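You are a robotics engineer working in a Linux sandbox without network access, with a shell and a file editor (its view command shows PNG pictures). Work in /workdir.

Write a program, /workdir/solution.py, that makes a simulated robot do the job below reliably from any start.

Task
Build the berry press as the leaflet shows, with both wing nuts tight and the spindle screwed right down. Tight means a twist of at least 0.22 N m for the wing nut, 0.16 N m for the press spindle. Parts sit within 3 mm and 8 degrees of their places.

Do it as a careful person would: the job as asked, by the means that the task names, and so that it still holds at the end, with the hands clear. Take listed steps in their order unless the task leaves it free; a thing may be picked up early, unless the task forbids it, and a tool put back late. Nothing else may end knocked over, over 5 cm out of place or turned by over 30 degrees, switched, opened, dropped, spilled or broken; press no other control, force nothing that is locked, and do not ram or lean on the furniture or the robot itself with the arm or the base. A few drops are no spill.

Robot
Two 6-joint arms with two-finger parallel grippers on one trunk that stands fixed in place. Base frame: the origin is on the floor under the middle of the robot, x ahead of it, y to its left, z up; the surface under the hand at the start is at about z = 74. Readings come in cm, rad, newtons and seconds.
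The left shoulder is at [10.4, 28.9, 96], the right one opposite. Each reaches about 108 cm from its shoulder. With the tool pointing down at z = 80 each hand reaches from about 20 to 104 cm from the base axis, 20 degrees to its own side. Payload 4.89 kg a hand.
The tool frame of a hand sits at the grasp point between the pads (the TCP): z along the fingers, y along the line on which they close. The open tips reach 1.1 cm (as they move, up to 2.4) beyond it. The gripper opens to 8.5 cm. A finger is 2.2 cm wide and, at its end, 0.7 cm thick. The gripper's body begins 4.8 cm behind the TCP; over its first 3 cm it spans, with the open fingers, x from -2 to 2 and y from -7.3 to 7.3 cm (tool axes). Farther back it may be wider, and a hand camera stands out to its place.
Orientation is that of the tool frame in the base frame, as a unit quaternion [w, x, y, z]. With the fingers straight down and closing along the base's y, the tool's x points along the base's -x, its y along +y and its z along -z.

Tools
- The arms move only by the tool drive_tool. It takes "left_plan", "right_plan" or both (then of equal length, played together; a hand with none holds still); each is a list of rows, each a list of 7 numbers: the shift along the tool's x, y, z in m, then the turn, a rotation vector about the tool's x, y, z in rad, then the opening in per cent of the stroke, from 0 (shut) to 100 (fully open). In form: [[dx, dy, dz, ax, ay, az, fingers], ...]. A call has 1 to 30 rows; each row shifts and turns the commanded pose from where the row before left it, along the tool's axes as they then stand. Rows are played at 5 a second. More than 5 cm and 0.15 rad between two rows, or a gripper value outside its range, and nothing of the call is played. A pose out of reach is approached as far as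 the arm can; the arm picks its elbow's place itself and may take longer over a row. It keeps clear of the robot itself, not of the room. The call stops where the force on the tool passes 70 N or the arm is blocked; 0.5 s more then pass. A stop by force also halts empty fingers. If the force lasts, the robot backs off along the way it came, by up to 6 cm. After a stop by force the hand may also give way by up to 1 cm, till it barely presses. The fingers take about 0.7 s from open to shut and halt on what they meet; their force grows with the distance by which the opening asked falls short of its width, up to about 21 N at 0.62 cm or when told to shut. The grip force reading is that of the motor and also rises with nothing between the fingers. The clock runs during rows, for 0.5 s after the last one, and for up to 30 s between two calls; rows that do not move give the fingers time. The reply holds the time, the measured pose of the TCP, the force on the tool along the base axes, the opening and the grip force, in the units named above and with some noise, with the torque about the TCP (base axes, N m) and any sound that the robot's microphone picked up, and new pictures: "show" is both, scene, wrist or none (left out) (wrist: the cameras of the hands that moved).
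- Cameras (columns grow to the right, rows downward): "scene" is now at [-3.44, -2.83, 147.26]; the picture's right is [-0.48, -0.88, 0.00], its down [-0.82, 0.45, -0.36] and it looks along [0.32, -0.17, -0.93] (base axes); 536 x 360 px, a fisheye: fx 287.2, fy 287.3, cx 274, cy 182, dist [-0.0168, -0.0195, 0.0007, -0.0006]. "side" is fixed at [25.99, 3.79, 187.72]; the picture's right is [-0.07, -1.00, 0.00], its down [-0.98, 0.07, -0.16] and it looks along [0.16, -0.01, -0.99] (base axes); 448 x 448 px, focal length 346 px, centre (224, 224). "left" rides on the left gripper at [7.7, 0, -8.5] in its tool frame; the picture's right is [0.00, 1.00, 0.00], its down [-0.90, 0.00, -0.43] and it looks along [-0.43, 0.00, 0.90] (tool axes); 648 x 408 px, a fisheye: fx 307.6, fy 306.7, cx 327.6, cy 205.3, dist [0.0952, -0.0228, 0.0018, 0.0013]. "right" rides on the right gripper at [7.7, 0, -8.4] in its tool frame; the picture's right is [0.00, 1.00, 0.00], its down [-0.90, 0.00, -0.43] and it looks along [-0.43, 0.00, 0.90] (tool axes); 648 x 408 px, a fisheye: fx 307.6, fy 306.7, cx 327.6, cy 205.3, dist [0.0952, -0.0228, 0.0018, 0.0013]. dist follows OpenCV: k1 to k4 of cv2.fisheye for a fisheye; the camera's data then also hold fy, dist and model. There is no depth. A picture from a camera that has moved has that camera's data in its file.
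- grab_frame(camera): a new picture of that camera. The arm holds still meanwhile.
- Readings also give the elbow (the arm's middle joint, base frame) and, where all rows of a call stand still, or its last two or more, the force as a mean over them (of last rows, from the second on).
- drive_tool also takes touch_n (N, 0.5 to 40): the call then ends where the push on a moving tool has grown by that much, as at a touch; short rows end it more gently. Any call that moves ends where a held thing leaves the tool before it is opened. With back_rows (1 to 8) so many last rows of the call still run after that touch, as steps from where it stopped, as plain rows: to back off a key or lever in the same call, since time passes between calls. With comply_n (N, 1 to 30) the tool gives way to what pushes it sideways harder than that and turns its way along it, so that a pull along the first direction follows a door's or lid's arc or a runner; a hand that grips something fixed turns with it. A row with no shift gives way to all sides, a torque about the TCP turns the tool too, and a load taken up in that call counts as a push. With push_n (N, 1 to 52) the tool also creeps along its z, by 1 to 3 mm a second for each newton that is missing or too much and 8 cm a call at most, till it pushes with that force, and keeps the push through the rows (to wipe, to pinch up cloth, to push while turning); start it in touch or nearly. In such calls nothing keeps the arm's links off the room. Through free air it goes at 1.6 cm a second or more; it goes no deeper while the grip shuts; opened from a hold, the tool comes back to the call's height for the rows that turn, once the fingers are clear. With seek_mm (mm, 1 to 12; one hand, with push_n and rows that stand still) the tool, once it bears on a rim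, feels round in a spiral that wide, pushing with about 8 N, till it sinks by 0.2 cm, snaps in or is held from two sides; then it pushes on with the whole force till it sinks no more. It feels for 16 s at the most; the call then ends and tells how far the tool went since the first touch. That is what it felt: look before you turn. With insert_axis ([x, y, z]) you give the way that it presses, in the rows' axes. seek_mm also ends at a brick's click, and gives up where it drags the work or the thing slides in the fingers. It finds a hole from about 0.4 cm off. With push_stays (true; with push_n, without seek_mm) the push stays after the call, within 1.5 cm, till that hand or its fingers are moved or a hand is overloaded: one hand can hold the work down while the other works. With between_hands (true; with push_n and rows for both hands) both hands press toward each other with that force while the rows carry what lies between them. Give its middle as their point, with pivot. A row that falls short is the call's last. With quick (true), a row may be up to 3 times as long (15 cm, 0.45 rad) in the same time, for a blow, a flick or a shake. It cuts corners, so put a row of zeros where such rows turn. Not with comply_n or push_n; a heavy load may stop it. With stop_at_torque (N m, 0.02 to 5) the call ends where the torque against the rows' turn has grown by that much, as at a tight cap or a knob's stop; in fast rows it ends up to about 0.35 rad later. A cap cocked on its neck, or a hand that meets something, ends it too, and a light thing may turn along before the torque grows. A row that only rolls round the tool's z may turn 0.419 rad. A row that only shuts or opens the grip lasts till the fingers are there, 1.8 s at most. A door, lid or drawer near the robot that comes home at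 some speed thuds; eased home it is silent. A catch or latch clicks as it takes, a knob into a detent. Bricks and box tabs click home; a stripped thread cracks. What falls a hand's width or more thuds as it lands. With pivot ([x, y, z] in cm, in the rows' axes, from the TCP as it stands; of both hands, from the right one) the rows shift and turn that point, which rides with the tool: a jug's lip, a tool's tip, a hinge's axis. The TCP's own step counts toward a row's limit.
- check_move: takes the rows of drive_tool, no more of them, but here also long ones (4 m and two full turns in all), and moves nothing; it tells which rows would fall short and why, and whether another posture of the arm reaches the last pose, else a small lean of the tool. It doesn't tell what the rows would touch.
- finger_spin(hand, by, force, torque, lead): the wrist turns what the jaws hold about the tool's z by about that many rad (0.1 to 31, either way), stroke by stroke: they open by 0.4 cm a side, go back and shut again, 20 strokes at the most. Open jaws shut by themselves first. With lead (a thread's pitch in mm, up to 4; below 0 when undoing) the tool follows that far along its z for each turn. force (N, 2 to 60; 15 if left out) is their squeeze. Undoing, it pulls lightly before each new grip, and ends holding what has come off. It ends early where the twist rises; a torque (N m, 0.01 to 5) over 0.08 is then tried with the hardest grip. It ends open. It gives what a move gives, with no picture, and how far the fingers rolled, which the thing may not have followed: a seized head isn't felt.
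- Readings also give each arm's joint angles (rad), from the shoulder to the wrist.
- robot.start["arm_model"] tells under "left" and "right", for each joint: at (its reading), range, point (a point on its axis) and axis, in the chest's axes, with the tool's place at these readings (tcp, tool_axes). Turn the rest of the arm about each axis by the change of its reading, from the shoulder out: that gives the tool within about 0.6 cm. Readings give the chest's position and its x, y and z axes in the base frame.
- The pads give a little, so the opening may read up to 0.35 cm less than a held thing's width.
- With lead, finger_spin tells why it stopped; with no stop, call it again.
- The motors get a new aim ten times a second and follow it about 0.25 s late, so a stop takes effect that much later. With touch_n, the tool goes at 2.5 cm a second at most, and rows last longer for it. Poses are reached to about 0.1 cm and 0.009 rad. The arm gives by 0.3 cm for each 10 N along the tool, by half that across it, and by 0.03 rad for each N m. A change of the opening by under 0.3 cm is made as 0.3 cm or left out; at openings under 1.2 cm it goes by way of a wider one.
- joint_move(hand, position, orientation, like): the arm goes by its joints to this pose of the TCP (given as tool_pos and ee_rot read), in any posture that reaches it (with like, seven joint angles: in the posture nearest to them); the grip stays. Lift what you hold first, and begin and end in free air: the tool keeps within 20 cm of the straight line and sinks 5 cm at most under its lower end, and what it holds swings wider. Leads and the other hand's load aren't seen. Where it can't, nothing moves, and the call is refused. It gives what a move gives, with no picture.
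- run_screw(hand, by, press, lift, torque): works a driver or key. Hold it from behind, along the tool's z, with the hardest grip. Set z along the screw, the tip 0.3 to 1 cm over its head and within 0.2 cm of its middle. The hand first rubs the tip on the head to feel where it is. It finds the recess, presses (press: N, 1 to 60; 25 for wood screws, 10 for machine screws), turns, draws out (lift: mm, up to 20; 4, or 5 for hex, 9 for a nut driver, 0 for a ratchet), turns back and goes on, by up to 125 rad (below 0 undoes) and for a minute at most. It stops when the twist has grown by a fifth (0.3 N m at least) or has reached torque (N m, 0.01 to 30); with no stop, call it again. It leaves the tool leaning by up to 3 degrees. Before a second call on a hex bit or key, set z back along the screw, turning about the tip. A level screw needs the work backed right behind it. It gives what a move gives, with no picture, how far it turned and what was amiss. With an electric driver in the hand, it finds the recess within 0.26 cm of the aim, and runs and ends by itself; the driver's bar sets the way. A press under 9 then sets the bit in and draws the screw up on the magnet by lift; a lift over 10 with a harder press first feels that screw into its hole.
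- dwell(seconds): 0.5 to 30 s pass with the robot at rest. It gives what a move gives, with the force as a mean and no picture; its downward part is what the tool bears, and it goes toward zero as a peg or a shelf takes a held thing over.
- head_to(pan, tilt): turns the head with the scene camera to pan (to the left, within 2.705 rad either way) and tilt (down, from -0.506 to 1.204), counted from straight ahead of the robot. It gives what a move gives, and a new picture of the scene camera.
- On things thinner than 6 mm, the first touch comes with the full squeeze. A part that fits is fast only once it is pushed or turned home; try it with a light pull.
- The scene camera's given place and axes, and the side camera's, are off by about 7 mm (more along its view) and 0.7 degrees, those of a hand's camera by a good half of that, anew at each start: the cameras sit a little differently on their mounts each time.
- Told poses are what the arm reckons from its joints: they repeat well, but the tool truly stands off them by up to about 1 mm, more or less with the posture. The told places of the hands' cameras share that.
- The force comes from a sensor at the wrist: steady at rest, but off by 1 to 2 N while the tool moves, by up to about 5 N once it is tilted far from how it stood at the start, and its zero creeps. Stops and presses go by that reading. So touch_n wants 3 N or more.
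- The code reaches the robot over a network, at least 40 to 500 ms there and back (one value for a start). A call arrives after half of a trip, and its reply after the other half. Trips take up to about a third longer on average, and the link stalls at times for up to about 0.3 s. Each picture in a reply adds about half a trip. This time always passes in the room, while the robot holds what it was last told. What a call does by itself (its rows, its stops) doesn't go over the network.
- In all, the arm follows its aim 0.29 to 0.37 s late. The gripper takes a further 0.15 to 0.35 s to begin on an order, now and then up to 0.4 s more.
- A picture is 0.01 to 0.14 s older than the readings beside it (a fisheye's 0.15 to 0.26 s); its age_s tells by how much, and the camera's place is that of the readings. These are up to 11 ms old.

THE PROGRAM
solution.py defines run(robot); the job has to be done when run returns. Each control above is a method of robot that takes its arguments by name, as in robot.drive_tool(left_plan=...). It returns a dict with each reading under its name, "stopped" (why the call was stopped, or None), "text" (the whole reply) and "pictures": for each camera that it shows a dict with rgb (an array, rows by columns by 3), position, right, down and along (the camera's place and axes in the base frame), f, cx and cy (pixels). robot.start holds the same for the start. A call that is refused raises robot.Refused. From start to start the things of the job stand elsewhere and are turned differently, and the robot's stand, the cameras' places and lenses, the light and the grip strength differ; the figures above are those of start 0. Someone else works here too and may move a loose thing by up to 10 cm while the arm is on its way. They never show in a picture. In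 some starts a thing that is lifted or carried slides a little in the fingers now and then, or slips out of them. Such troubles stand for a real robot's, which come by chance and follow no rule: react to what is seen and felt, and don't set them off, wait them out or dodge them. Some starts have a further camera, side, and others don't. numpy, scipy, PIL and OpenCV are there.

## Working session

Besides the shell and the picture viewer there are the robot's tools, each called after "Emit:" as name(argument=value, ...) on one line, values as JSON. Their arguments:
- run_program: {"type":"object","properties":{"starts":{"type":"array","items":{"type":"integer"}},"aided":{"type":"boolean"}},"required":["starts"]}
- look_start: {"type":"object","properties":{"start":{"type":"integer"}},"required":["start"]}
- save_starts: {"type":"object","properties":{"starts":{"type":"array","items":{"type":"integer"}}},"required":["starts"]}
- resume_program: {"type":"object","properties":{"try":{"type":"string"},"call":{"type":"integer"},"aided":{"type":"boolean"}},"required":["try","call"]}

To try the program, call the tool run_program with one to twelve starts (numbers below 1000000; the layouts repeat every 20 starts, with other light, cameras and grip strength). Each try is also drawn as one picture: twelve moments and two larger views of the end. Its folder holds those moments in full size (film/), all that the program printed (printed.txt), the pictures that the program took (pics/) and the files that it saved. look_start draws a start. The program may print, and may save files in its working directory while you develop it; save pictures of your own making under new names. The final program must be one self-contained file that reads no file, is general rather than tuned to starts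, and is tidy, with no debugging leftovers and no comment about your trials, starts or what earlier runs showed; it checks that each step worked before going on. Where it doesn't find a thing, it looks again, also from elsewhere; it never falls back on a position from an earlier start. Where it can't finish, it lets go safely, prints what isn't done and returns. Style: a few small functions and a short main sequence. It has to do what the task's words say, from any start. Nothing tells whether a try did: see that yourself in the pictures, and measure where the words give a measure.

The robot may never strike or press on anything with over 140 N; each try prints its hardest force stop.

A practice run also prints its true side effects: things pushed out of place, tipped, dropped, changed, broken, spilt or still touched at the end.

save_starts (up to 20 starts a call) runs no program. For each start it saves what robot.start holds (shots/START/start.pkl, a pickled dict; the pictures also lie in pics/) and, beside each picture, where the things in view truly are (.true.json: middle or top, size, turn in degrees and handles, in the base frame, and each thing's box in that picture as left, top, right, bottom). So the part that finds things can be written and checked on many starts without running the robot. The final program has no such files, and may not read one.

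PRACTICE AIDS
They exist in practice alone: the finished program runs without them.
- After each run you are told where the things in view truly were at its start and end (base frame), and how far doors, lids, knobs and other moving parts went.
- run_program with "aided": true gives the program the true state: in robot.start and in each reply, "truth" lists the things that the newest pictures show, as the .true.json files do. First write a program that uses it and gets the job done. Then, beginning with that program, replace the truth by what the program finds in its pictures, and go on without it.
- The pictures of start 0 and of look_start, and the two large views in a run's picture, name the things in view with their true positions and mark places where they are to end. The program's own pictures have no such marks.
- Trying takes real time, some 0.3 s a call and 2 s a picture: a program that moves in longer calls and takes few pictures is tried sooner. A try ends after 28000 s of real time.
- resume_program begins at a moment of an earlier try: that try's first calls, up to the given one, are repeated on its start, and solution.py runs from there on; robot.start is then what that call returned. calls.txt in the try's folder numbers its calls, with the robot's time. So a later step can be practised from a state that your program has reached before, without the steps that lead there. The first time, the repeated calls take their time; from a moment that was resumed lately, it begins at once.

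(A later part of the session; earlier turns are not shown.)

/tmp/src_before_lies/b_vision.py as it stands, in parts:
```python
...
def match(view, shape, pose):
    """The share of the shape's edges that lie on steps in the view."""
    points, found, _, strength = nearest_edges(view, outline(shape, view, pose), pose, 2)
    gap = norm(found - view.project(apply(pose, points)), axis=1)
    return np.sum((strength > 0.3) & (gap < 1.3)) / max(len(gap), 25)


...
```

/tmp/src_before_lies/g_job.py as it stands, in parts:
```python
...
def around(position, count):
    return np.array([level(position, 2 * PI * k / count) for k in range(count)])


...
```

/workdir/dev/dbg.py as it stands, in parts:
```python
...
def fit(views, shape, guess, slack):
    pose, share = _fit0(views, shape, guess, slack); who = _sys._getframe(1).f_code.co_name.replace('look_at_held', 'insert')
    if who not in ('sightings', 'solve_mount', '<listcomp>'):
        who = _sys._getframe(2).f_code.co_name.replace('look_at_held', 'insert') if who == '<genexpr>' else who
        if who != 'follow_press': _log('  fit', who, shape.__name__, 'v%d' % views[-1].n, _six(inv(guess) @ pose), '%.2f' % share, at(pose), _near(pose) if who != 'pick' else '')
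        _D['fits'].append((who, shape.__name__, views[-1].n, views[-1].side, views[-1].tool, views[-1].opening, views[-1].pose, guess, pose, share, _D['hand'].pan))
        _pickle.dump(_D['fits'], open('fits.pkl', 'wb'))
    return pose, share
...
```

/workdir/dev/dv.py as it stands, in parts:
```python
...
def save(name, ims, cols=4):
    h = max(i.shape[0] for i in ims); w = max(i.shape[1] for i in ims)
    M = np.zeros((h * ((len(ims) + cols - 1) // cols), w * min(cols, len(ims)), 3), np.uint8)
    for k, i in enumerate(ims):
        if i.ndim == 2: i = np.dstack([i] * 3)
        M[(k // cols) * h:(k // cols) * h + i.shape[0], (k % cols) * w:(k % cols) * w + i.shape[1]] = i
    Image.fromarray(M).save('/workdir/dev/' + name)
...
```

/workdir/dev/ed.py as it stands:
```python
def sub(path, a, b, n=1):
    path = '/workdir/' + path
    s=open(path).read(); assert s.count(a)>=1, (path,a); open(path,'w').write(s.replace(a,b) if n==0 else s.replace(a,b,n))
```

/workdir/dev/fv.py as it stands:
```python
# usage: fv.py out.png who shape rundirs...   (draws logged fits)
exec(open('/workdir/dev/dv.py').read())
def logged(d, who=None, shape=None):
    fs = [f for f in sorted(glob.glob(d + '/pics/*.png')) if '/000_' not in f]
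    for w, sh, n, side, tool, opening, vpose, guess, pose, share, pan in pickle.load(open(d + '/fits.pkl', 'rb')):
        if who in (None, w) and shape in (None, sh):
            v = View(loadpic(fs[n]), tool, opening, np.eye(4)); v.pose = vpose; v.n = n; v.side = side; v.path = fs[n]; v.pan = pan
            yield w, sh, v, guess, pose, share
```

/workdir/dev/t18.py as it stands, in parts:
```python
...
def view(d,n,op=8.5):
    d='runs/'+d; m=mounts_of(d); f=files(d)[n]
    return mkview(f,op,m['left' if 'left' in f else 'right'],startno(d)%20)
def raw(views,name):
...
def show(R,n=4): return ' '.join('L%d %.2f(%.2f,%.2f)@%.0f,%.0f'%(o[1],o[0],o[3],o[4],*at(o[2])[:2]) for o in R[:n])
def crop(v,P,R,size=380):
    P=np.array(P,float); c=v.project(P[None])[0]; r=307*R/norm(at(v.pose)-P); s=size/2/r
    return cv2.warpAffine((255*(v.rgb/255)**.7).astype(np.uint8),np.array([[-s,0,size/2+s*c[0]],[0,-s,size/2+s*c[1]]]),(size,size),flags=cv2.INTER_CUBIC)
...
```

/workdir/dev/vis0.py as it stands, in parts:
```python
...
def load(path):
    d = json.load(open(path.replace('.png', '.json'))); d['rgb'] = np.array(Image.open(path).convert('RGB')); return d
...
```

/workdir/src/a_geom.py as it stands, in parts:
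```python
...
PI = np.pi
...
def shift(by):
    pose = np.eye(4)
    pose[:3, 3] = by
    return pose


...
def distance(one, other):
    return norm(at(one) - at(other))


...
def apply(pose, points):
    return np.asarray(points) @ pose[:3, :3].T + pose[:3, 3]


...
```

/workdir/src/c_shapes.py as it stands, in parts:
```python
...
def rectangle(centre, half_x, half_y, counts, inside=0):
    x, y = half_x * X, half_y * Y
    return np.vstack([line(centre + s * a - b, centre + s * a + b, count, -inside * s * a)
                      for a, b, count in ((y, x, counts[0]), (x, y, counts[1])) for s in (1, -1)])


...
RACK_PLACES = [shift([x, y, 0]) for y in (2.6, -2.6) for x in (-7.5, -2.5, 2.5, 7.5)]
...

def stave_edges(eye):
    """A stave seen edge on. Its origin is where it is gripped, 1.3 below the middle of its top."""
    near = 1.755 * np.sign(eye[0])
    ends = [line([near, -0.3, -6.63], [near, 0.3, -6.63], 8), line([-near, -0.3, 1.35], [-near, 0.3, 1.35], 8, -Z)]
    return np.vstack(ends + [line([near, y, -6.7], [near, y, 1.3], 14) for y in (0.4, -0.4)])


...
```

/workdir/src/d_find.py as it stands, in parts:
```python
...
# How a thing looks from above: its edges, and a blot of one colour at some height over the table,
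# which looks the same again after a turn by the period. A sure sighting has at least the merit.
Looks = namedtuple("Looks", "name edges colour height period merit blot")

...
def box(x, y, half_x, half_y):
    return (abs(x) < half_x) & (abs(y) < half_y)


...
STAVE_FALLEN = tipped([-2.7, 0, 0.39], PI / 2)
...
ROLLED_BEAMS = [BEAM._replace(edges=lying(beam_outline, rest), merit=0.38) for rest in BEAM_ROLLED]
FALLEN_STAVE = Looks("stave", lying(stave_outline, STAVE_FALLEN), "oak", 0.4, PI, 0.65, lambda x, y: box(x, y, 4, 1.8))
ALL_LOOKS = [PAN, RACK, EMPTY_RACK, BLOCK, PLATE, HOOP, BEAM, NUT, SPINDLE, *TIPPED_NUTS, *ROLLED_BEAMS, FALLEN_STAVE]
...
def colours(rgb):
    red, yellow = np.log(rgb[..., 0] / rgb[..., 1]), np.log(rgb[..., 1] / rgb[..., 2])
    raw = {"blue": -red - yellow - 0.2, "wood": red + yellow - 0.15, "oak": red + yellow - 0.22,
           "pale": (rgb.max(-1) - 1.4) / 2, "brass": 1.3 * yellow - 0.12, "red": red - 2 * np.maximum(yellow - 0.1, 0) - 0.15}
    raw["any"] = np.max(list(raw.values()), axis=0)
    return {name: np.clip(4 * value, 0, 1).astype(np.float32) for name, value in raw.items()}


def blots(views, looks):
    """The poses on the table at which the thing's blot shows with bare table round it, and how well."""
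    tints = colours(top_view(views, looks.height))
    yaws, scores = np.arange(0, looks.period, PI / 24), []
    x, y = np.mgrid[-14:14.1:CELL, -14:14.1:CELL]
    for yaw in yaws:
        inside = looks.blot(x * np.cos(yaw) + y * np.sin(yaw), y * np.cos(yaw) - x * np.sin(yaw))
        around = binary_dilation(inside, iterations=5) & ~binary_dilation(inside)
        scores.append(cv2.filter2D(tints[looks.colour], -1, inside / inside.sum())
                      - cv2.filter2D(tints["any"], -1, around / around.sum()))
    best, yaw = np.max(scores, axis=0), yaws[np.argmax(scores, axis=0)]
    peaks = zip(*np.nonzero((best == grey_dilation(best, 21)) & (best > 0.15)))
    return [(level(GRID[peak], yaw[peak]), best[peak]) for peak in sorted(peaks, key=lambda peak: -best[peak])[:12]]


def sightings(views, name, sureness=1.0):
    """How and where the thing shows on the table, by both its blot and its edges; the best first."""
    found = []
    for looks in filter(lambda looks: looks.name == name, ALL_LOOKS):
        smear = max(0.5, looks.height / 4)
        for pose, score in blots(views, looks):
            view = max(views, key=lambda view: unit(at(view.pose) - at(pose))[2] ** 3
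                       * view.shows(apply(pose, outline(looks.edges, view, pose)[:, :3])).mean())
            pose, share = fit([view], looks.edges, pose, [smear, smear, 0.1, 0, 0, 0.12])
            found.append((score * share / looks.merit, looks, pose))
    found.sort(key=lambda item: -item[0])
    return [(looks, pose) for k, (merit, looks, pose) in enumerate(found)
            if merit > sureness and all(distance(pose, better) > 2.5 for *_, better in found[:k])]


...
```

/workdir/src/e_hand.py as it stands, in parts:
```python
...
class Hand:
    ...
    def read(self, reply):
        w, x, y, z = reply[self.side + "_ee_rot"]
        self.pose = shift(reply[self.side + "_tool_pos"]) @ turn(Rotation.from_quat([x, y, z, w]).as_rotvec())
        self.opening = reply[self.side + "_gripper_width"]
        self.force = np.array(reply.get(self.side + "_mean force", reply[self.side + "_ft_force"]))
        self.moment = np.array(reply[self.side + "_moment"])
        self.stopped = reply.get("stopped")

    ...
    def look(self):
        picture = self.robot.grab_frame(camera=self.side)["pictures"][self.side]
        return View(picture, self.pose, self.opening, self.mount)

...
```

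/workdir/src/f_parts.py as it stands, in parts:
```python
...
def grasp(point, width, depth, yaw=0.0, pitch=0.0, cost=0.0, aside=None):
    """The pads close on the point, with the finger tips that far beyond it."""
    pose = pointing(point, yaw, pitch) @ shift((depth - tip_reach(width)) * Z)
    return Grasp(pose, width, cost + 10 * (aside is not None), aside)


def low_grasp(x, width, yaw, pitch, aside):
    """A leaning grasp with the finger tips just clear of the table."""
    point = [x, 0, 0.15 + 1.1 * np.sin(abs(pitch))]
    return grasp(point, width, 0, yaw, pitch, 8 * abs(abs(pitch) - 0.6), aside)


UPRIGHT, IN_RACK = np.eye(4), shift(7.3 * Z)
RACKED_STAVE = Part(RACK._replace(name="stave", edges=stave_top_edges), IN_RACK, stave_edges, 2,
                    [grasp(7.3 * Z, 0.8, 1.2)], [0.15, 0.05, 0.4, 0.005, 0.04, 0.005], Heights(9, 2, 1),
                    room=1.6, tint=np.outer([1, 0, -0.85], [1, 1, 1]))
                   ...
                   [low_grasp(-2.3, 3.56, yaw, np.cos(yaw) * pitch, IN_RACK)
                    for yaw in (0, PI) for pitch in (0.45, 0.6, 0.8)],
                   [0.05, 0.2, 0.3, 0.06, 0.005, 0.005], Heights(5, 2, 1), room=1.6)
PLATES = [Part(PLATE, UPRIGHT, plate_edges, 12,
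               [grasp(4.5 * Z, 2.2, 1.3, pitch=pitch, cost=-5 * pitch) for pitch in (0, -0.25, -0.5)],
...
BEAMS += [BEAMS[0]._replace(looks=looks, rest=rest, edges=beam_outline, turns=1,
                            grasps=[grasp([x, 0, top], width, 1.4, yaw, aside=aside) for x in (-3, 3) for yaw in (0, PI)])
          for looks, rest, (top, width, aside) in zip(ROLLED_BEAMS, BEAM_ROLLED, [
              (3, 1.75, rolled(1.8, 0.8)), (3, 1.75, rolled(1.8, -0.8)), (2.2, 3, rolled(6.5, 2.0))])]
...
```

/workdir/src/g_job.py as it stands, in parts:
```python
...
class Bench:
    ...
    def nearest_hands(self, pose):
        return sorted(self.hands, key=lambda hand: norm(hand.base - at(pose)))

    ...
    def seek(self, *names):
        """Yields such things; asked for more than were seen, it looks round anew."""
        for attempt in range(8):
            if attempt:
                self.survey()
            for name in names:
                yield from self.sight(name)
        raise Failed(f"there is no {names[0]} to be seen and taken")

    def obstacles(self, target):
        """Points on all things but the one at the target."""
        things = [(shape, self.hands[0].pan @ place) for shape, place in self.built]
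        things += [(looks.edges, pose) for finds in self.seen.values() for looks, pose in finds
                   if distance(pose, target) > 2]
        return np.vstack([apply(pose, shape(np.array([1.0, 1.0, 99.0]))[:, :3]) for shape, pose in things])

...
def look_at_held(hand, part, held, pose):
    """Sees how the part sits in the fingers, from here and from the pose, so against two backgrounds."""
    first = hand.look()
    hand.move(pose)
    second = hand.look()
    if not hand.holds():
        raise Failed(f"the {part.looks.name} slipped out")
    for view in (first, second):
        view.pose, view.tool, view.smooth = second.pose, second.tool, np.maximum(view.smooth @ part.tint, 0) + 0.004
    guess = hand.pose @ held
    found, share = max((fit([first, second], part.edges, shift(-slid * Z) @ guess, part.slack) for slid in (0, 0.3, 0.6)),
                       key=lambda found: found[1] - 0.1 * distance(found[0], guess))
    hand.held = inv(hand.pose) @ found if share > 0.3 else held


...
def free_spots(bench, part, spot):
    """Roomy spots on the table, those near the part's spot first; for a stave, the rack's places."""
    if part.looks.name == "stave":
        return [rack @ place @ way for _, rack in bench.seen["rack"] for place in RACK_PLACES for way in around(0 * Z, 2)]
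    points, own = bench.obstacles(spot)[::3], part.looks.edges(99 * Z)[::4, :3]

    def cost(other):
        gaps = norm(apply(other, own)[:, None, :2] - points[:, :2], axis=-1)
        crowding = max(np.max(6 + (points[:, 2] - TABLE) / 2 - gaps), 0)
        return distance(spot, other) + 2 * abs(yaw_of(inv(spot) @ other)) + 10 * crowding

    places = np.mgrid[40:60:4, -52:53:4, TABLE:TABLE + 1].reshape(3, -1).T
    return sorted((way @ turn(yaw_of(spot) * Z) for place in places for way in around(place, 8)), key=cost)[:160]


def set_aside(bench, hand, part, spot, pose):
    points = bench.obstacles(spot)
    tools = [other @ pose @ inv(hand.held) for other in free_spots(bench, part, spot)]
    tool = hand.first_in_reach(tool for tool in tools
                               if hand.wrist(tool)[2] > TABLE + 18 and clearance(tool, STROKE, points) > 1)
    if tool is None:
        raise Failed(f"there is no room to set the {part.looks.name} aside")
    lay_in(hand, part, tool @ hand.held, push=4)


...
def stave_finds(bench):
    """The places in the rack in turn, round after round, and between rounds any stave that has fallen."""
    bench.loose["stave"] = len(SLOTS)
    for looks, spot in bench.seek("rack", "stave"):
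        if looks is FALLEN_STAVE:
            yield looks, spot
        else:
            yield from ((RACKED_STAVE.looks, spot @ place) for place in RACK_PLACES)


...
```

```bash
cd /workdir && cat > dev/t22.py <<'E'
exec(open('/workdir/dev/t18.py').read())
def empty(eye): return rectangle(2.35 * Z, 1.88, 0.48, (8, 4), -1)
def job(d):
    out=[]
    for l in open(d+'/log.txt'):
        m=re.search(r'sightings #\d+ rack v(\d+) (.*)',l)
        if m: out.append(int(m[1]))
    L=open(d+'/log.txt').read(); res=[]
    for n in [n for n in out if ' block v%d '%n not in L][:3]:
        v=view(d[5:],n); S=sightings([v],'rack')
        if S: res.append('%s v%d '%(d[5:],n)+' '.join('%.2f'%match(v,empty,S[0][1]@p) for p in RACK_PLACES))
    return '\n'.join(res)
print('\n'.join(Pool(2).map(job,sorted(glob.glob('runs/028_*')+glob.glob('runs/024_*')))))
print(show(raw([view('028_start82',n) for n in range(64,68)],'stave'),8))
for n in (79,93,107,121): print(show(raw([view('028_start87',n)],'stave')))
save('o.png',[crop(view('028_start82',n),[49,14.7,74.4],12) for n in (64,65)]+[crop(view('028_start87',n),[56.4,7.8,74.4],12) for n in (79,107)])
E
python dev/t22.py
```

```text
024_start80 v25 0.56 0.56 0.28 0.40 0.60 0.44 0.52 0.28
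024_start81 v25 0.48 0.32 0.32 0.28 0.44 0.08 0.20 0.16
024_start82 v25 0.52 0.48 0.36 0.40 0.48 0.48 0.32 0.28
024_start83 v25 0.52 0.44 0.24 0.36 0.40 0.12 0.44 0.40
024_start84 v25 0.44 0.64 0.20 0.64 0.56 0.40 0.08 0.24
024_start85 v25 0.52 0.52 0.52 0.60 0.60 0.56 0.40 0.48
024_start86 v25 0.52 0.36 0.12 0.60 0.60 0.24 0.36 0.32
024_start87 v25 0.52 0.64 0.36 0.40 0.56 0.48 0.52 0.48
024_start88 v25 0.64 0.48 0.28 0.56 0.64 0.32 0.32 0.32
024_start89 v25 0.52 0.64 0.36 0.40 0.28 0.12 0.24 0.28
024_start93 v25 0.56 0.32 0.08 0.56 0.52 0.40 0.20 0.32
024_start98 v25 0.60 0.64 0.32 0.60 0.60 0.36 0.52 0.52
028_start80 v25 0.60 0.36 0.08 0.36 0.52 0.40 0.44 0.32
028_start80 v68 0.96 0.96 0.96 0.96 0.96 0.96 0.96 0.96
028_start80 v82 0.96 0.96 0.96 0.96 0.96 0.96 0.96 0.96
028_start81 v25 0.52 0.32 0.24 0.32 0.40 0.08 0.36 0.16
028_start81 v68 0.96 0.96 0.96 0.96 0.96 0.96 0.96 0.96
028_start81 v105 0.52 0.96 0.96 0.96 0.96 0.96 0.96 0.96
028_start82 v25 0.48 0.12 0.28 0.48 0.48 0.44 0.32 0.24
028_start82 v68 0.96 0.96 0.96 0.96 0.96 0.96 0.96 0.96
028_start82 v82 0.96 0.96 0.96 0.96 0.96 0.96 0.96 0.96
028_start87 v25 0.56 0.64 0.32 0.36 0.52 0.52 0.40 0.28
028_start87 v70 0.96 0.96 0.96 0.96 0.96 0.96 0.96 0.96
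028_start87 v84 0.96 0.96 0.96 0.96 0.96 0.96 0.96 0.96
028_start88 v25 0.56 0.40 0.28 0.48 0.60 0.28 0.32 0.32
028_start89 v25 0.56 0.48 0.24 0.40 0.32 0.00 0.24 0.20
028_start89 v70 0.96 0.96 0.96 0.96 0.96 0.96 0.96 0.96
028_start89 v91 0.56 0.96 0.96 0.96 0.96 0.96 0.96 0.96
L15 0.97(0.79,0.80)@23,-9 L15 0.43(0.28,1.00)@49,15 L15 0.36(0.42,0.55)@27,6 L15 0.22(0.42,0.35)@56,-45 L15 0.15(0.19,0.53)@23,-32 L15 0.15(0.19,0.50)@23,-32 L15 0.15(0.19,0.50)@23,-32 L15 0.14(0.19,0.47)@23,-32
L15 0.97(0.63,1.00)@56,8 L15 0.81(0.68,0.78)@28,-21 L15 0.76(0.69,0.72)@34,-5 L15 0.58(0.58,0.65)@32,-11
L15 0.97(0.63,1.00)@56,8 L15 0.79(0.68,0.75)@34,-5 L15 0.69(0.64,0.70)@28,-21 L15 0.63(0.59,0.70)@32,-11
L15 1.01(0.66,1.00)@57,8 L15 0.81(0.68,0.78)@28,-21 L15 0.80(0.67,0.78)@34,-5 L15 0.56(0.58,0.62)@32,-11
L15 0.97(0.63,1.00)@56,8 L15 0.73(0.66,0.72)@28,-21 L15 0.72(0.69,0.68)@34,-5 L15 0.63(0.58,0.70)@33,-9
```

View /workdir/dev/o.png

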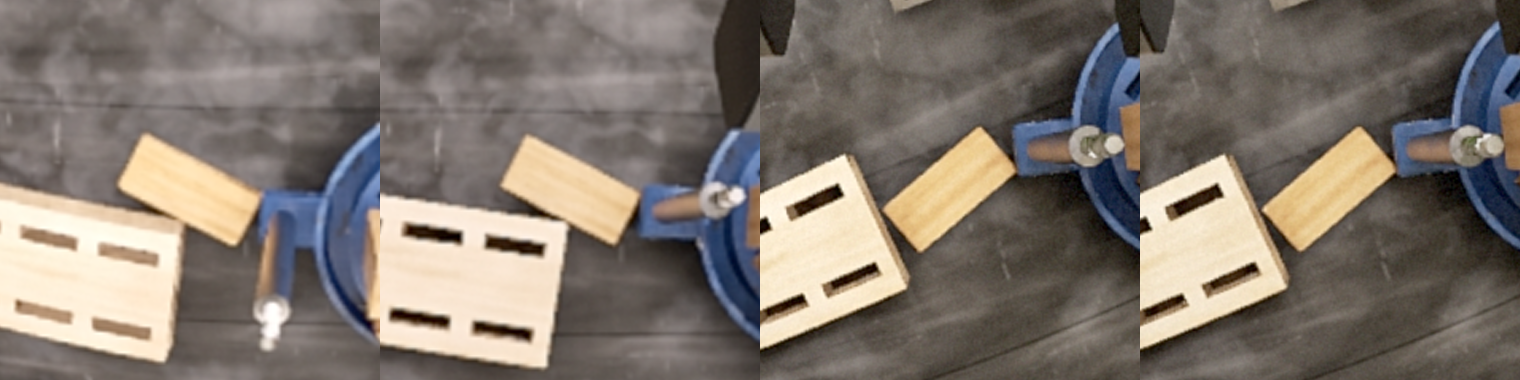

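```bash
cd /workdir && python - <<'E'
exec(open('dev/ed.py').read())
sub('src/c_shapes.py','''def stave_edges(eye):''','''def empty_place_edges(eye):
    return rectangle(2.35 * Z, 1.88, 0.48, (8, 4), -1)


def stave_edges(eye):''')
sub('src/d_find.py','''A sure sighting has at least the merit.
Looks = namedtuple("Looks", "name edges colour height period merit blot")''','''A sure sighting has at least the merit,
# and at least that share of its edges match.
Looks = namedtuple("Looks", "name edges colour height period merit blot share", defaults=[0.0])''')
sub('src/d_find.py','''"oak", 0.4, PI, 0.65, lambda x, y: box(x, y, 4, 1.8))''','''"wood", 0.4, PI, 0.3,
                     lambda x, y: box(x, y, 4, 1.8), share=0.87)''')
sub('src/d_find.py','''            found.append((score * share / looks.merit, looks, pose))''','''            if share >= looks.share:
                found.append((score * share / looks.merit, looks, pose))''')
sub('src/d_find.py','''"wood": red + yellow - 0.15, "oak": red + yellow - 0.22,
           "pale": (rgb.max(-1) - 1.4) / 2, "brass"''','''"wood": red + yellow - 0.15, "pale": (rgb.max(-1) - 1.4) / 2,
           "brass"''')
sub('src/d_find.py','''        around = binary''','''        fringe = binary''')
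sub('src/d_find.py','around / around.sum()','fringe / fringe.sum()')
sub('src/f_parts.py','''for pitch in (0.45, 0.6, 0.8)],
''','''for pitch in (0.45, 0.6, 0.8)]
                   + [low_grasp(x, 3.56, 0, pitch, STAVE_FALLEN) for x in (0, -3, 3) for pitch in (0, -0.2, 0.2)],
''')
sub('src/f_parts.py','''                            grasps=[grasp([x, 0, top], width, 1.4, yaw, aside=aside) for x in (-3, 3) for yaw in (0, PI)])''','''                            grasps=[grasp([x, 0, top], width, 1.4, yaw, aside=aside)
                                    for x in (-3, 3) for yaw in (0, PI)])''')
sub('src/g_job.py','''    """Roomy spots on the table, those near the part's spot first; for a stave, the rack's places."""
    if part.looks.name == "stave":
        return [rack @ place @ way for _, rack in bench.seen["rack"] for place in RACK_PLACES for way in around(0 * Z, 2)]
''','''    """Roomy spots on the table, those near the part's spot first."""
''')
sub('src/g_job.py','''def set_aside(bench, hand, part, spot, pose):
    points = bench.obstacles(spot)
    tools = [other @ pose @ inv(hand.held) for other in free_spots(bench, part, spot)]
''','''def rack_spots(bench):
    return [rack @ place @ way for _, rack in bench.seen["rack"] for place in RACK_PLACES for way in around(0 * Z, 2)]


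def set_aside(bench, hand, part, spot, pose):
    points = bench.obstacles(spot)
    spots = rack_spots(bench) if pose is IN_RACK else free_spots(bench, part, spot)
    tools = [other @ pose @ inv(hand.held) for other in spots]
''')
sub('src/g_job.py','''    """The places in the rack in turn, round after round, and between rounds any stave that has fallen."""''','''    """The staves in the rack in turn, and then any that has fallen."""''')
sub('src/g_job.py','''            yield from ((RACKED_STAVE.looks, spot @ place) for place in RACK_PLACES)''','''            view = bench.nearest_hands(spot)[0].look()
            yield from [(RACKED_STAVE.looks, place) for place in spot @ RACK_PLACES
                        if match(view, empty_place_edges, place) < 0.8]''')
sub('src/g_job.py','no {names[0]} to','no {names[-1]} to')
sub('src/g_job.py','''    found, share = max((fit([first, second], part.edges, shift(-slid * Z) @ guess, part.slack) for slid in (0, 0.3, 0.6)),
                       key=lambda found: found[1] - 0.1 * distance(found[0], guess))
''','''    fits = (fit([first, second], part.edges, shift(-slid * Z) @ guess, part.slack) for slid in (0, 0.3, 0.6))
    found, share = max(fits, key=lambda found: found[1] - 0.1 * distance(found[0], guess))
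''')
E
cat src/*.py | awk 'length>120' ; cat > dev/t22.py <<'E'
exec(open('/workdir/dev/t18.py').read())
def job(d):
    L=open(d+'/log.txt').read(); res=[]
    for n in [int(x) for x in re.findall(r'sightings #\d+ stave v(\d+)',L)][:3]:
        V=[view(d[5:],k) for k in (range(n-3,n+1) if ' block v%d '%n in L else [n])]
        res.append('%s v%d %d '%(d[5:],n,len(V))+show(raw(V,'stave'),4))
    return '\n'.join(res)
print('\n'.join(Pool(2).map(job,sorted(glob.glob('runs/028_*')+['runs/024_start88']))))
E
python dev/t22.py; grep -E 'went_in|look_at_held' runs/028_start81/log.txt | tail -26 | cut -c1-130
```

```text
024_start88 v65 4 L15 1.65(0.79,0.62)@25,-16 L15 1.23(0.70,0.53)@27,-1 L15 1.23(0.67,0.55)@26,-8 L15 0.59(0.34,0.53)@79,-27
024_start88 v67 1 L15 1.50(0.81,0.56)@26,-16 L15 0.96(0.75,0.38)@27,-4 L15 0.82(0.54,0.45)@43,-45 L15 0.48(0.41,0.35)@40,-55
024_start88 v71 4 L15 1.39(0.83,0.50)@25,-16 L15 1.27(0.80,0.47)@27,1 L15 0.82(0.70,0.35)@27,-8 L15 0.50(0.50,0.30)@37,-55
028_start80 v67 4 L15 1.88(0.66,0.85)@45,47 L15 1.10(0.82,0.40)@26,-8 L15 1.08(0.42,0.78)@21,6 L15 0.70(0.47,0.45)@79,-3
028_start80 v77 1 L15 2.75(0.83,1.00)@45,46 L15 1.53(0.64,0.72)@42,-10 L15 0.45(0.25,0.55)@71,12 L15 0.16(0.18,0.28)@25,68
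028_start80 v81 4 L15 1.68(0.67,0.75)@45,47 L15 1.65(0.60,0.82)@21,6 L15 1.41(0.84,0.50)@26,-8 L15 0.62(0.34,0.55)@86,8
028_start81 v67 4 L15 2.87(0.86,1.00)@44,11 L15 1.39(0.76,0.55)@23,-5 L15 1.34(0.81,0.50)@27,11 L15 0.69(0.34,0.61)@85,-4
028_start81 v77 1 L15 3.07(0.92,1.00)@44,11 L15 1.37(0.55,0.75)@27,11 L15 0.38(0.49,0.23)@49,-19 L15 0.32(0.17,0.57)@26,6
028_start81 v104 4 L15 1.75(0.81,0.65)@24,-4 L15 1.57(0.82,0.57)@27,11 L15 1.21(0.69,0.53)@25,1 L15 0.39(0.24,0.50)@53,13
028_start82 v67 4 L15 2.15(0.81,0.80)@23,-9 L15 1.79(0.54,1.00)@49,15 L15 1.19(0.65,0.55)@27,6 L15 0.54(0.46,0.35)@56,-45
028_start82 v77 1 L15 1.82(0.81,0.68)@28,7 L15 1.43(0.77,0.56)@23,-9 L15 1.13(0.68,0.50)@24,-7 L15 1.06(0.71,0.45)@27,3
028_start82 v81 4 L15 1.90(0.57,1.00)@49,15 L15 1.82(0.84,0.65)@23,-9 L15 1.65(0.79,0.62)@28,5 L15 1.30(0.71,0.55)@25,-1
028_start87 v69 4 L15 2.47(0.74,1.00)@56,8 L15 1.96(0.81,0.72)@34,-4 L15 1.63(0.78,0.62)@29,-20 L15 1.30(0.68,0.57)@31,-15
028_start87 v79 1 L15 2.51(0.75,1.00)@56,8 L15 1.78(0.69,0.78)@28,-21 L15 1.66(0.69,0.72)@34,-5 L15 1.27(0.59,0.65)@32,-11
028_start87 v83 4 L15 2.26(0.68,1.00)@56,8 L15 1.52(0.83,0.55)@35,-4 L15 1.42(0.81,0.53)@29,-20 L15 1.15(0.69,0.50)@31,-15
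028_start88 v102 4 L15 2.89(0.89,0.97)@56,12 L15 2.78(0.83,1.00)@61,29 L15 1.60(0.80,0.60)@25,-15 L15 1.42(0.68,0.62)@26,-9
028_start88 v104 1 L15 3.12(0.94,1.00)@56,12 L15 2.49(0.88,0.85)@61,30 L15 1.52(0.61,0.75)@25,-17 L15 0.87(0.54,0.48)@25,-8
028_start88 v108 1 L15 3.12(0.94,1.00)@61,29 L15 2.48(0.87,0.85)@51,13 L15 0.97(0.58,0.50)@34,-22 L15 0.35(0.33,0.32)@41,14
028_start89 v69 4 L15 2.46(0.78,0.95)@49,13 L15 1.75(0.81,0.65)@32,-6 L15 1.32(0.79,0.50)@31,9 L15 0.91(0.68,0.40)@32,-2
028_start89 v79 1 L15 2.93(0.88,1.00)@49,13 L15 0.95(0.60,0.47)@32,-7 L15 0.61(0.39,0.47)@42,-18 L15 0.42(0.36,0.35)@45,-23
028_start89 v90 4 L15 1.37(0.82,0.50)@31,9 L15 1.12(0.79,0.42)@32,-6 L15 0.82(0.70,0.35)@32,0 L15 0.46(0.46,0.30)@60,-54
 393.1 look_at_held #197 stave [-0.36  0.12  0.11  0.26 -2.25 -0.1 ]
 398.8 went_in #199 stave True [-0.04  0.    0.26 -0.13  0.06 -0.01] F [1.  0.  1.2]
 556.7 look_at_held #272 stave [ 0.   -0.09  0.18 -1.39  0.2   0.1 ]
 560.5 went_in #274 stave False [ 0.06  0.01  1.93 -0.1  -0.06  0.15] F [-1.4  0.7  0.2]
 564.2 look_at_held #278 stave [ 0.01 -0.02  0.21 -1.74  0.02  0.03]
 567.8 went_in #280 stave False [-0.11 -0.    1.97 -0.01 -0.09 -0.31] F [-0.9  0.6 -0.7]
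 571.4 look_at_held #284 stave [ 0.04 -0.05  0.14 -1.82 -0.09  0.04]
 575.3 went_in #286 stave False [ 0.01 -0.15  1.88 -0.26 -0.09  0.27] F [-1.9  0.1  0.1]
 578.9 look_at_held #290 stave [ 0.01  0.02  0.17 -1.63 -0.18  0.04]
 582.8 went_in #292 stave False [ 0.09  0.1   1.91 -0.17  0.16 -0.08] F [-1.1  0.3  0.1]
 586.4 look_at_held #296 stave [ 0.01  0.01  0.17 -1.52 -0.15  0.02]
 590.2 went_in #298 stave False [-0.19 -0.01  1.89  0.19  0.15 -0.1 ] F [-1.4  0.1 -1.4]
 593.8 look_at_held #302 stave [ 0.03 -0.02  0.19 -1.6  -0.17  0.04]
 597.6 went_in #304 stave False [ 0.18 -0.13  1.78 -0.03 -0.31 -0.22] F [-0.9  0.7 -1.8]
 601.3 look_at_held #308 stave [ 0.01 -0.04  0.21 -1.53 -0.23  0.04]
 605.1 went_in #310 stave False [-0.03  0.23  1.93  0.   -0.01  0.11] F [-1.   0.6 -0.5]
 608.7 look_at_held #314 stave [ 0.02  0.31  0.16 -4.47 -0.09  0.11]
 612.5 went_in #316 stave False [-0.09 -0.16  1.94  0.12  0.01  0.15] F [-1.1  0.5  0.3]
 616.1 look_at_held #320 stave [ 0.01  0.05  0.22 -2.55 -0.24  0.04]
 619.9 went_in #322 stave False [ 0.21  0.08  1.94  0.07  0.22 -0.19] F [-1.2  0.2 -1.1]
 623.4 look_at_held #326 stave [ 0.03 -0.05  0.22 -1.92 -0.11  0.09]
 627.1 went_in #328 stave False [-0.26  0.07  1.94 -0.15 -0.02 -0.15] F [-1.5  0.4 -0.3]
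 630.8 look_at_held #332 stave [-0.   -0.06  0.26 -2.   -0.3  -0.01]
 635.6 went_in #334 stave True [ 0.11 -0.24  0.65 -0.05 -0.1   0.21] F [-1.9  0.3 -0.7]
 712.4 look_at_held #362 stave [ 0.08  0.04 -0.29 -0.23 -0.19 -0.11]
 718.0 went_in #364 stave True [ 0.03  0.03 -0.08  0.13 -0.09  0.04] F [-0.8  0.7  4.8]
```

```bash
cd /workdir && python - <<'E'
exec(open('dev/ed.py').read())
sub('src/d_find.py','''A sure sighting has at least the merit,
# and at least that share of its edges match.
Looks = namedtuple("Looks", "name edges colour height period merit blot share", defaults=[0.0])''','''A sure sighting has at least the merit;
# the share of its edges that may match other things by chance doesn't count.
Looks = namedtuple("Looks", "name edges colour height period merit blot chance", defaults=[0.0])''')
sub('src/d_find.py','''"wood", 0.4, PI, 0.3,
                     lambda x, y: box(x, y, 4, 1.8), share=0.87)''','''"wood", 0.4, PI, 0.12,
                     lambda x, y: box(x, y, 4, 1.8), chance=0.67)''')
sub('src/d_find.py','''            if share >= looks.share:
                found.append((score * share / looks.merit, looks, pose))''','''            found.append((score * (share - looks.chance) / looks.merit, looks, pose))''')
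E
cat > dev/t23.py <<'E'
exec(open('/workdir/dev/t18.py').read())
for d in sorted(glob.glob('runs/028_*')+glob.glob('runs/024_*')):
    out=[]; F=[f for f in pickle.load(open(d+'/fits.pkl','rb')) if f[0]=='insert' and f[1]=='stave_edges']
    by={}
    for f in F: by.setdefault(f[2],[]).append(f)
    for n,fs in list(by.items())[:11]:
        f=max(fs,key=lambda f:f[9]); h=inv(f[4])@f[8]
        out.append('%5.2f/%5.2f(%.1f)'%(apply(h,0*Z)[1],apply(h,-6.7*Z)[1],f[9]))
    print(d[5:8],d[-2:],*out)
E
python dev/t23.py
```

```text
024 80 -0.04/-0.03(1.0) -0.06/-0.06(1.0) -0.03/-0.03(1.0) -0.04/-0.03(1.0) -0.02/-0.01(1.0) -0.03/-0.03(0.9) -0.04/-0.03(1.0) -0.02/-0.01(1.0) -0.05/-0.04(0.9) -0.02/ 0.01(0.9) -0.06/-0.04(1.0)
024 81 -0.06/-0.04(0.9) -0.02/-0.01(0.7) -0.02/-0.00(0.8) -0.03/-0.02(0.9) -0.07/-0.04(0.8) -0.08/-0.04(0.9) -0.06/-0.03(0.9)  0.01/-0.02(0.9)
024 82 -0.03/-0.02(1.0) -0.02/-0.02(1.0) -0.01/ 0.01(1.0) -0.03/-0.02(0.9) -0.04/-0.01(0.9) -0.02/ 0.00(0.9) -0.00/ 0.01(0.9) -0.01/ 0.01(0.9) -0.00/ 0.02(1.0) -0.02/-0.02(1.0) -0.03/-0.02(1.0)
024 83 -0.08/-0.06(1.0) -0.05/-0.01(0.8) -0.04/-0.03(0.9) -0.06/-0.03(0.9) -0.08/-0.05(0.9) -0.05/-0.05(0.8) -0.07/-0.03(0.8) -0.03/-0.02(1.0) -0.06/-0.03(1.0)
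024 84  0.07/ 0.06(0.9)  0.03/ 0.01(1.0)  0.02/-0.01(0.9)  0.04/ 0.02(0.9)  0.02/-0.01(0.9)  0.04/ 0.02(0.6)  0.05/ 0.05(0.7)  0.02/ 0.00(1.0)  0.00/ 0.01(0.9)
024 85  0.02/ 0.03(0.6)  0.02/ 0.05(0.8)  0.03/ 0.06(0.8)  0.02/ 0.03(0.7)  0.00/-0.01(1.0)  0.03/ 0.04(1.0)  0.02/ 0.04(0.8)  0.01/-0.03(0.9) -0.01/-0.01(0.9)  0.01/ 0.00(0.8)
024 86 -0.08/-0.04(0.9) -0.08/-0.05(0.8) -0.09/-0.04(0.8) -0.07/-0.03(0.8) -0.09/-0.05(0.9) -0.09/-0.04(0.9) -0.05/-0.01(0.9) -0.07/-0.06(0.8) -0.08/-0.06(0.9) -0.05/-0.03(0.9) -0.10/-0.06(0.9)
024 87 -0.05/-0.05(0.9) -0.04/-0.04(0.9) -0.05/-0.04(0.9) -0.04/-0.01(1.0) -0.03/ 0.01(0.9) -0.05/-0.03(1.0) -0.07/-0.05(0.9) -0.03/-0.01(0.9)
024 88  0.02/ 0.03(0.9) -0.01/-0.02(1.0)  0.03/ 0.01(0.9) -0.00/ 0.01(1.0)  0.01/ 0.05(0.8)  0.01/ 0.02(1.0)  0.03/ 0.03(0.9)
024 89 -0.01/-0.01(0.9) -0.00/-0.02(0.7) -0.01/-0.02(0.9)  0.02/ 0.02(0.9) -0.02/-0.00(0.9) -0.00/-0.00(1.0)  0.01/ 0.03(0.9)  0.02/ 0.04(0.9)
024 93 -0.03/-0.02(0.9)  0.00/ 0.03(0.9)  0.02/ 0.02(0.9) -0.03/-0.01(0.8) -0.03/-0.02(0.9) -0.05/-0.03(0.9) -0.03/-0.05(0.9) -0.03/-0.05(0.9) -0.05/-0.07(1.0)
024 98 -0.02/ 0.01(0.9) -0.05/-0.03(0.9) -0.02/-0.01(1.0) -0.04/-0.03(1.0) -0.01/ 0.00(0.8)  0.00/ 0.01(1.0) -0.06/-0.05(0.9) -0.07/-0.06(0.9)
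028 80 -0.01/-0.01(1.0) -0.02/-0.01(0.9) -0.03/-0.03(0.9) -0.03/-0.04(1.0)  0.03/ 0.05(0.9)  0.05/ 0.05(1.0) -0.04/-0.05(1.0) -0.02/-0.02(0.9)
028 81 -0.00/ 0.01(0.8)  0.02/ 0.03(0.8) -0.04/-0.01(0.8) -0.03/-0.02(0.7) -0.01/-0.05(0.8) -0.02/-0.01(0.9) -0.02/-0.01(0.9)  0.00/-0.03(0.9)
028 82 -0.02/-0.01(1.0) -0.00/ 0.03(0.9) -0.04/-0.05(1.0)  0.02/ 0.02(1.0)  0.01/ 0.04(0.9) -0.01/ 0.01(1.0)  0.01/ 0.02(0.9)
028 87 -0.04/-0.04(1.0) -0.01/-0.00(1.0)  0.01/ 0.00(1.0) -0.02/-0.01(1.0)  0.01/ 0.04(0.9) -0.01/-0.02(1.0) -0.02/-0.02(0.9) -0.01/-0.01(0.9)
028 88  0.03/ 0.04(0.9)  0.02/ 0.04(1.0) -0.04/-0.04(0.9)  0.01/ 0.02(1.0) -0.03/-0.01(0.8) -0.01/-0.02(1.0) -0.04/-0.05(0.3)  0.15/ 0.16(0.5) -0.03/ 0.01(0.5)  0.15/ 0.21(0.5) -0.12/-0.20(0.5)
028 89 -0.04/-0.01(0.9) -0.05/-0.02(0.9) -0.02/ 0.00(0.7) -0.06/-0.07(0.9) -0.05/-0.05(0.9) -0.05/-0.02(0.9) -0.05/-0.02(1.0) -0.05/-0.04(0.9) -0.02/-0.02(0.9)
```

```bash
cd /workdir && cat src/*.py dev/dbg.py > solution.py && python -c "import solution"
```

```text
(no output)
```

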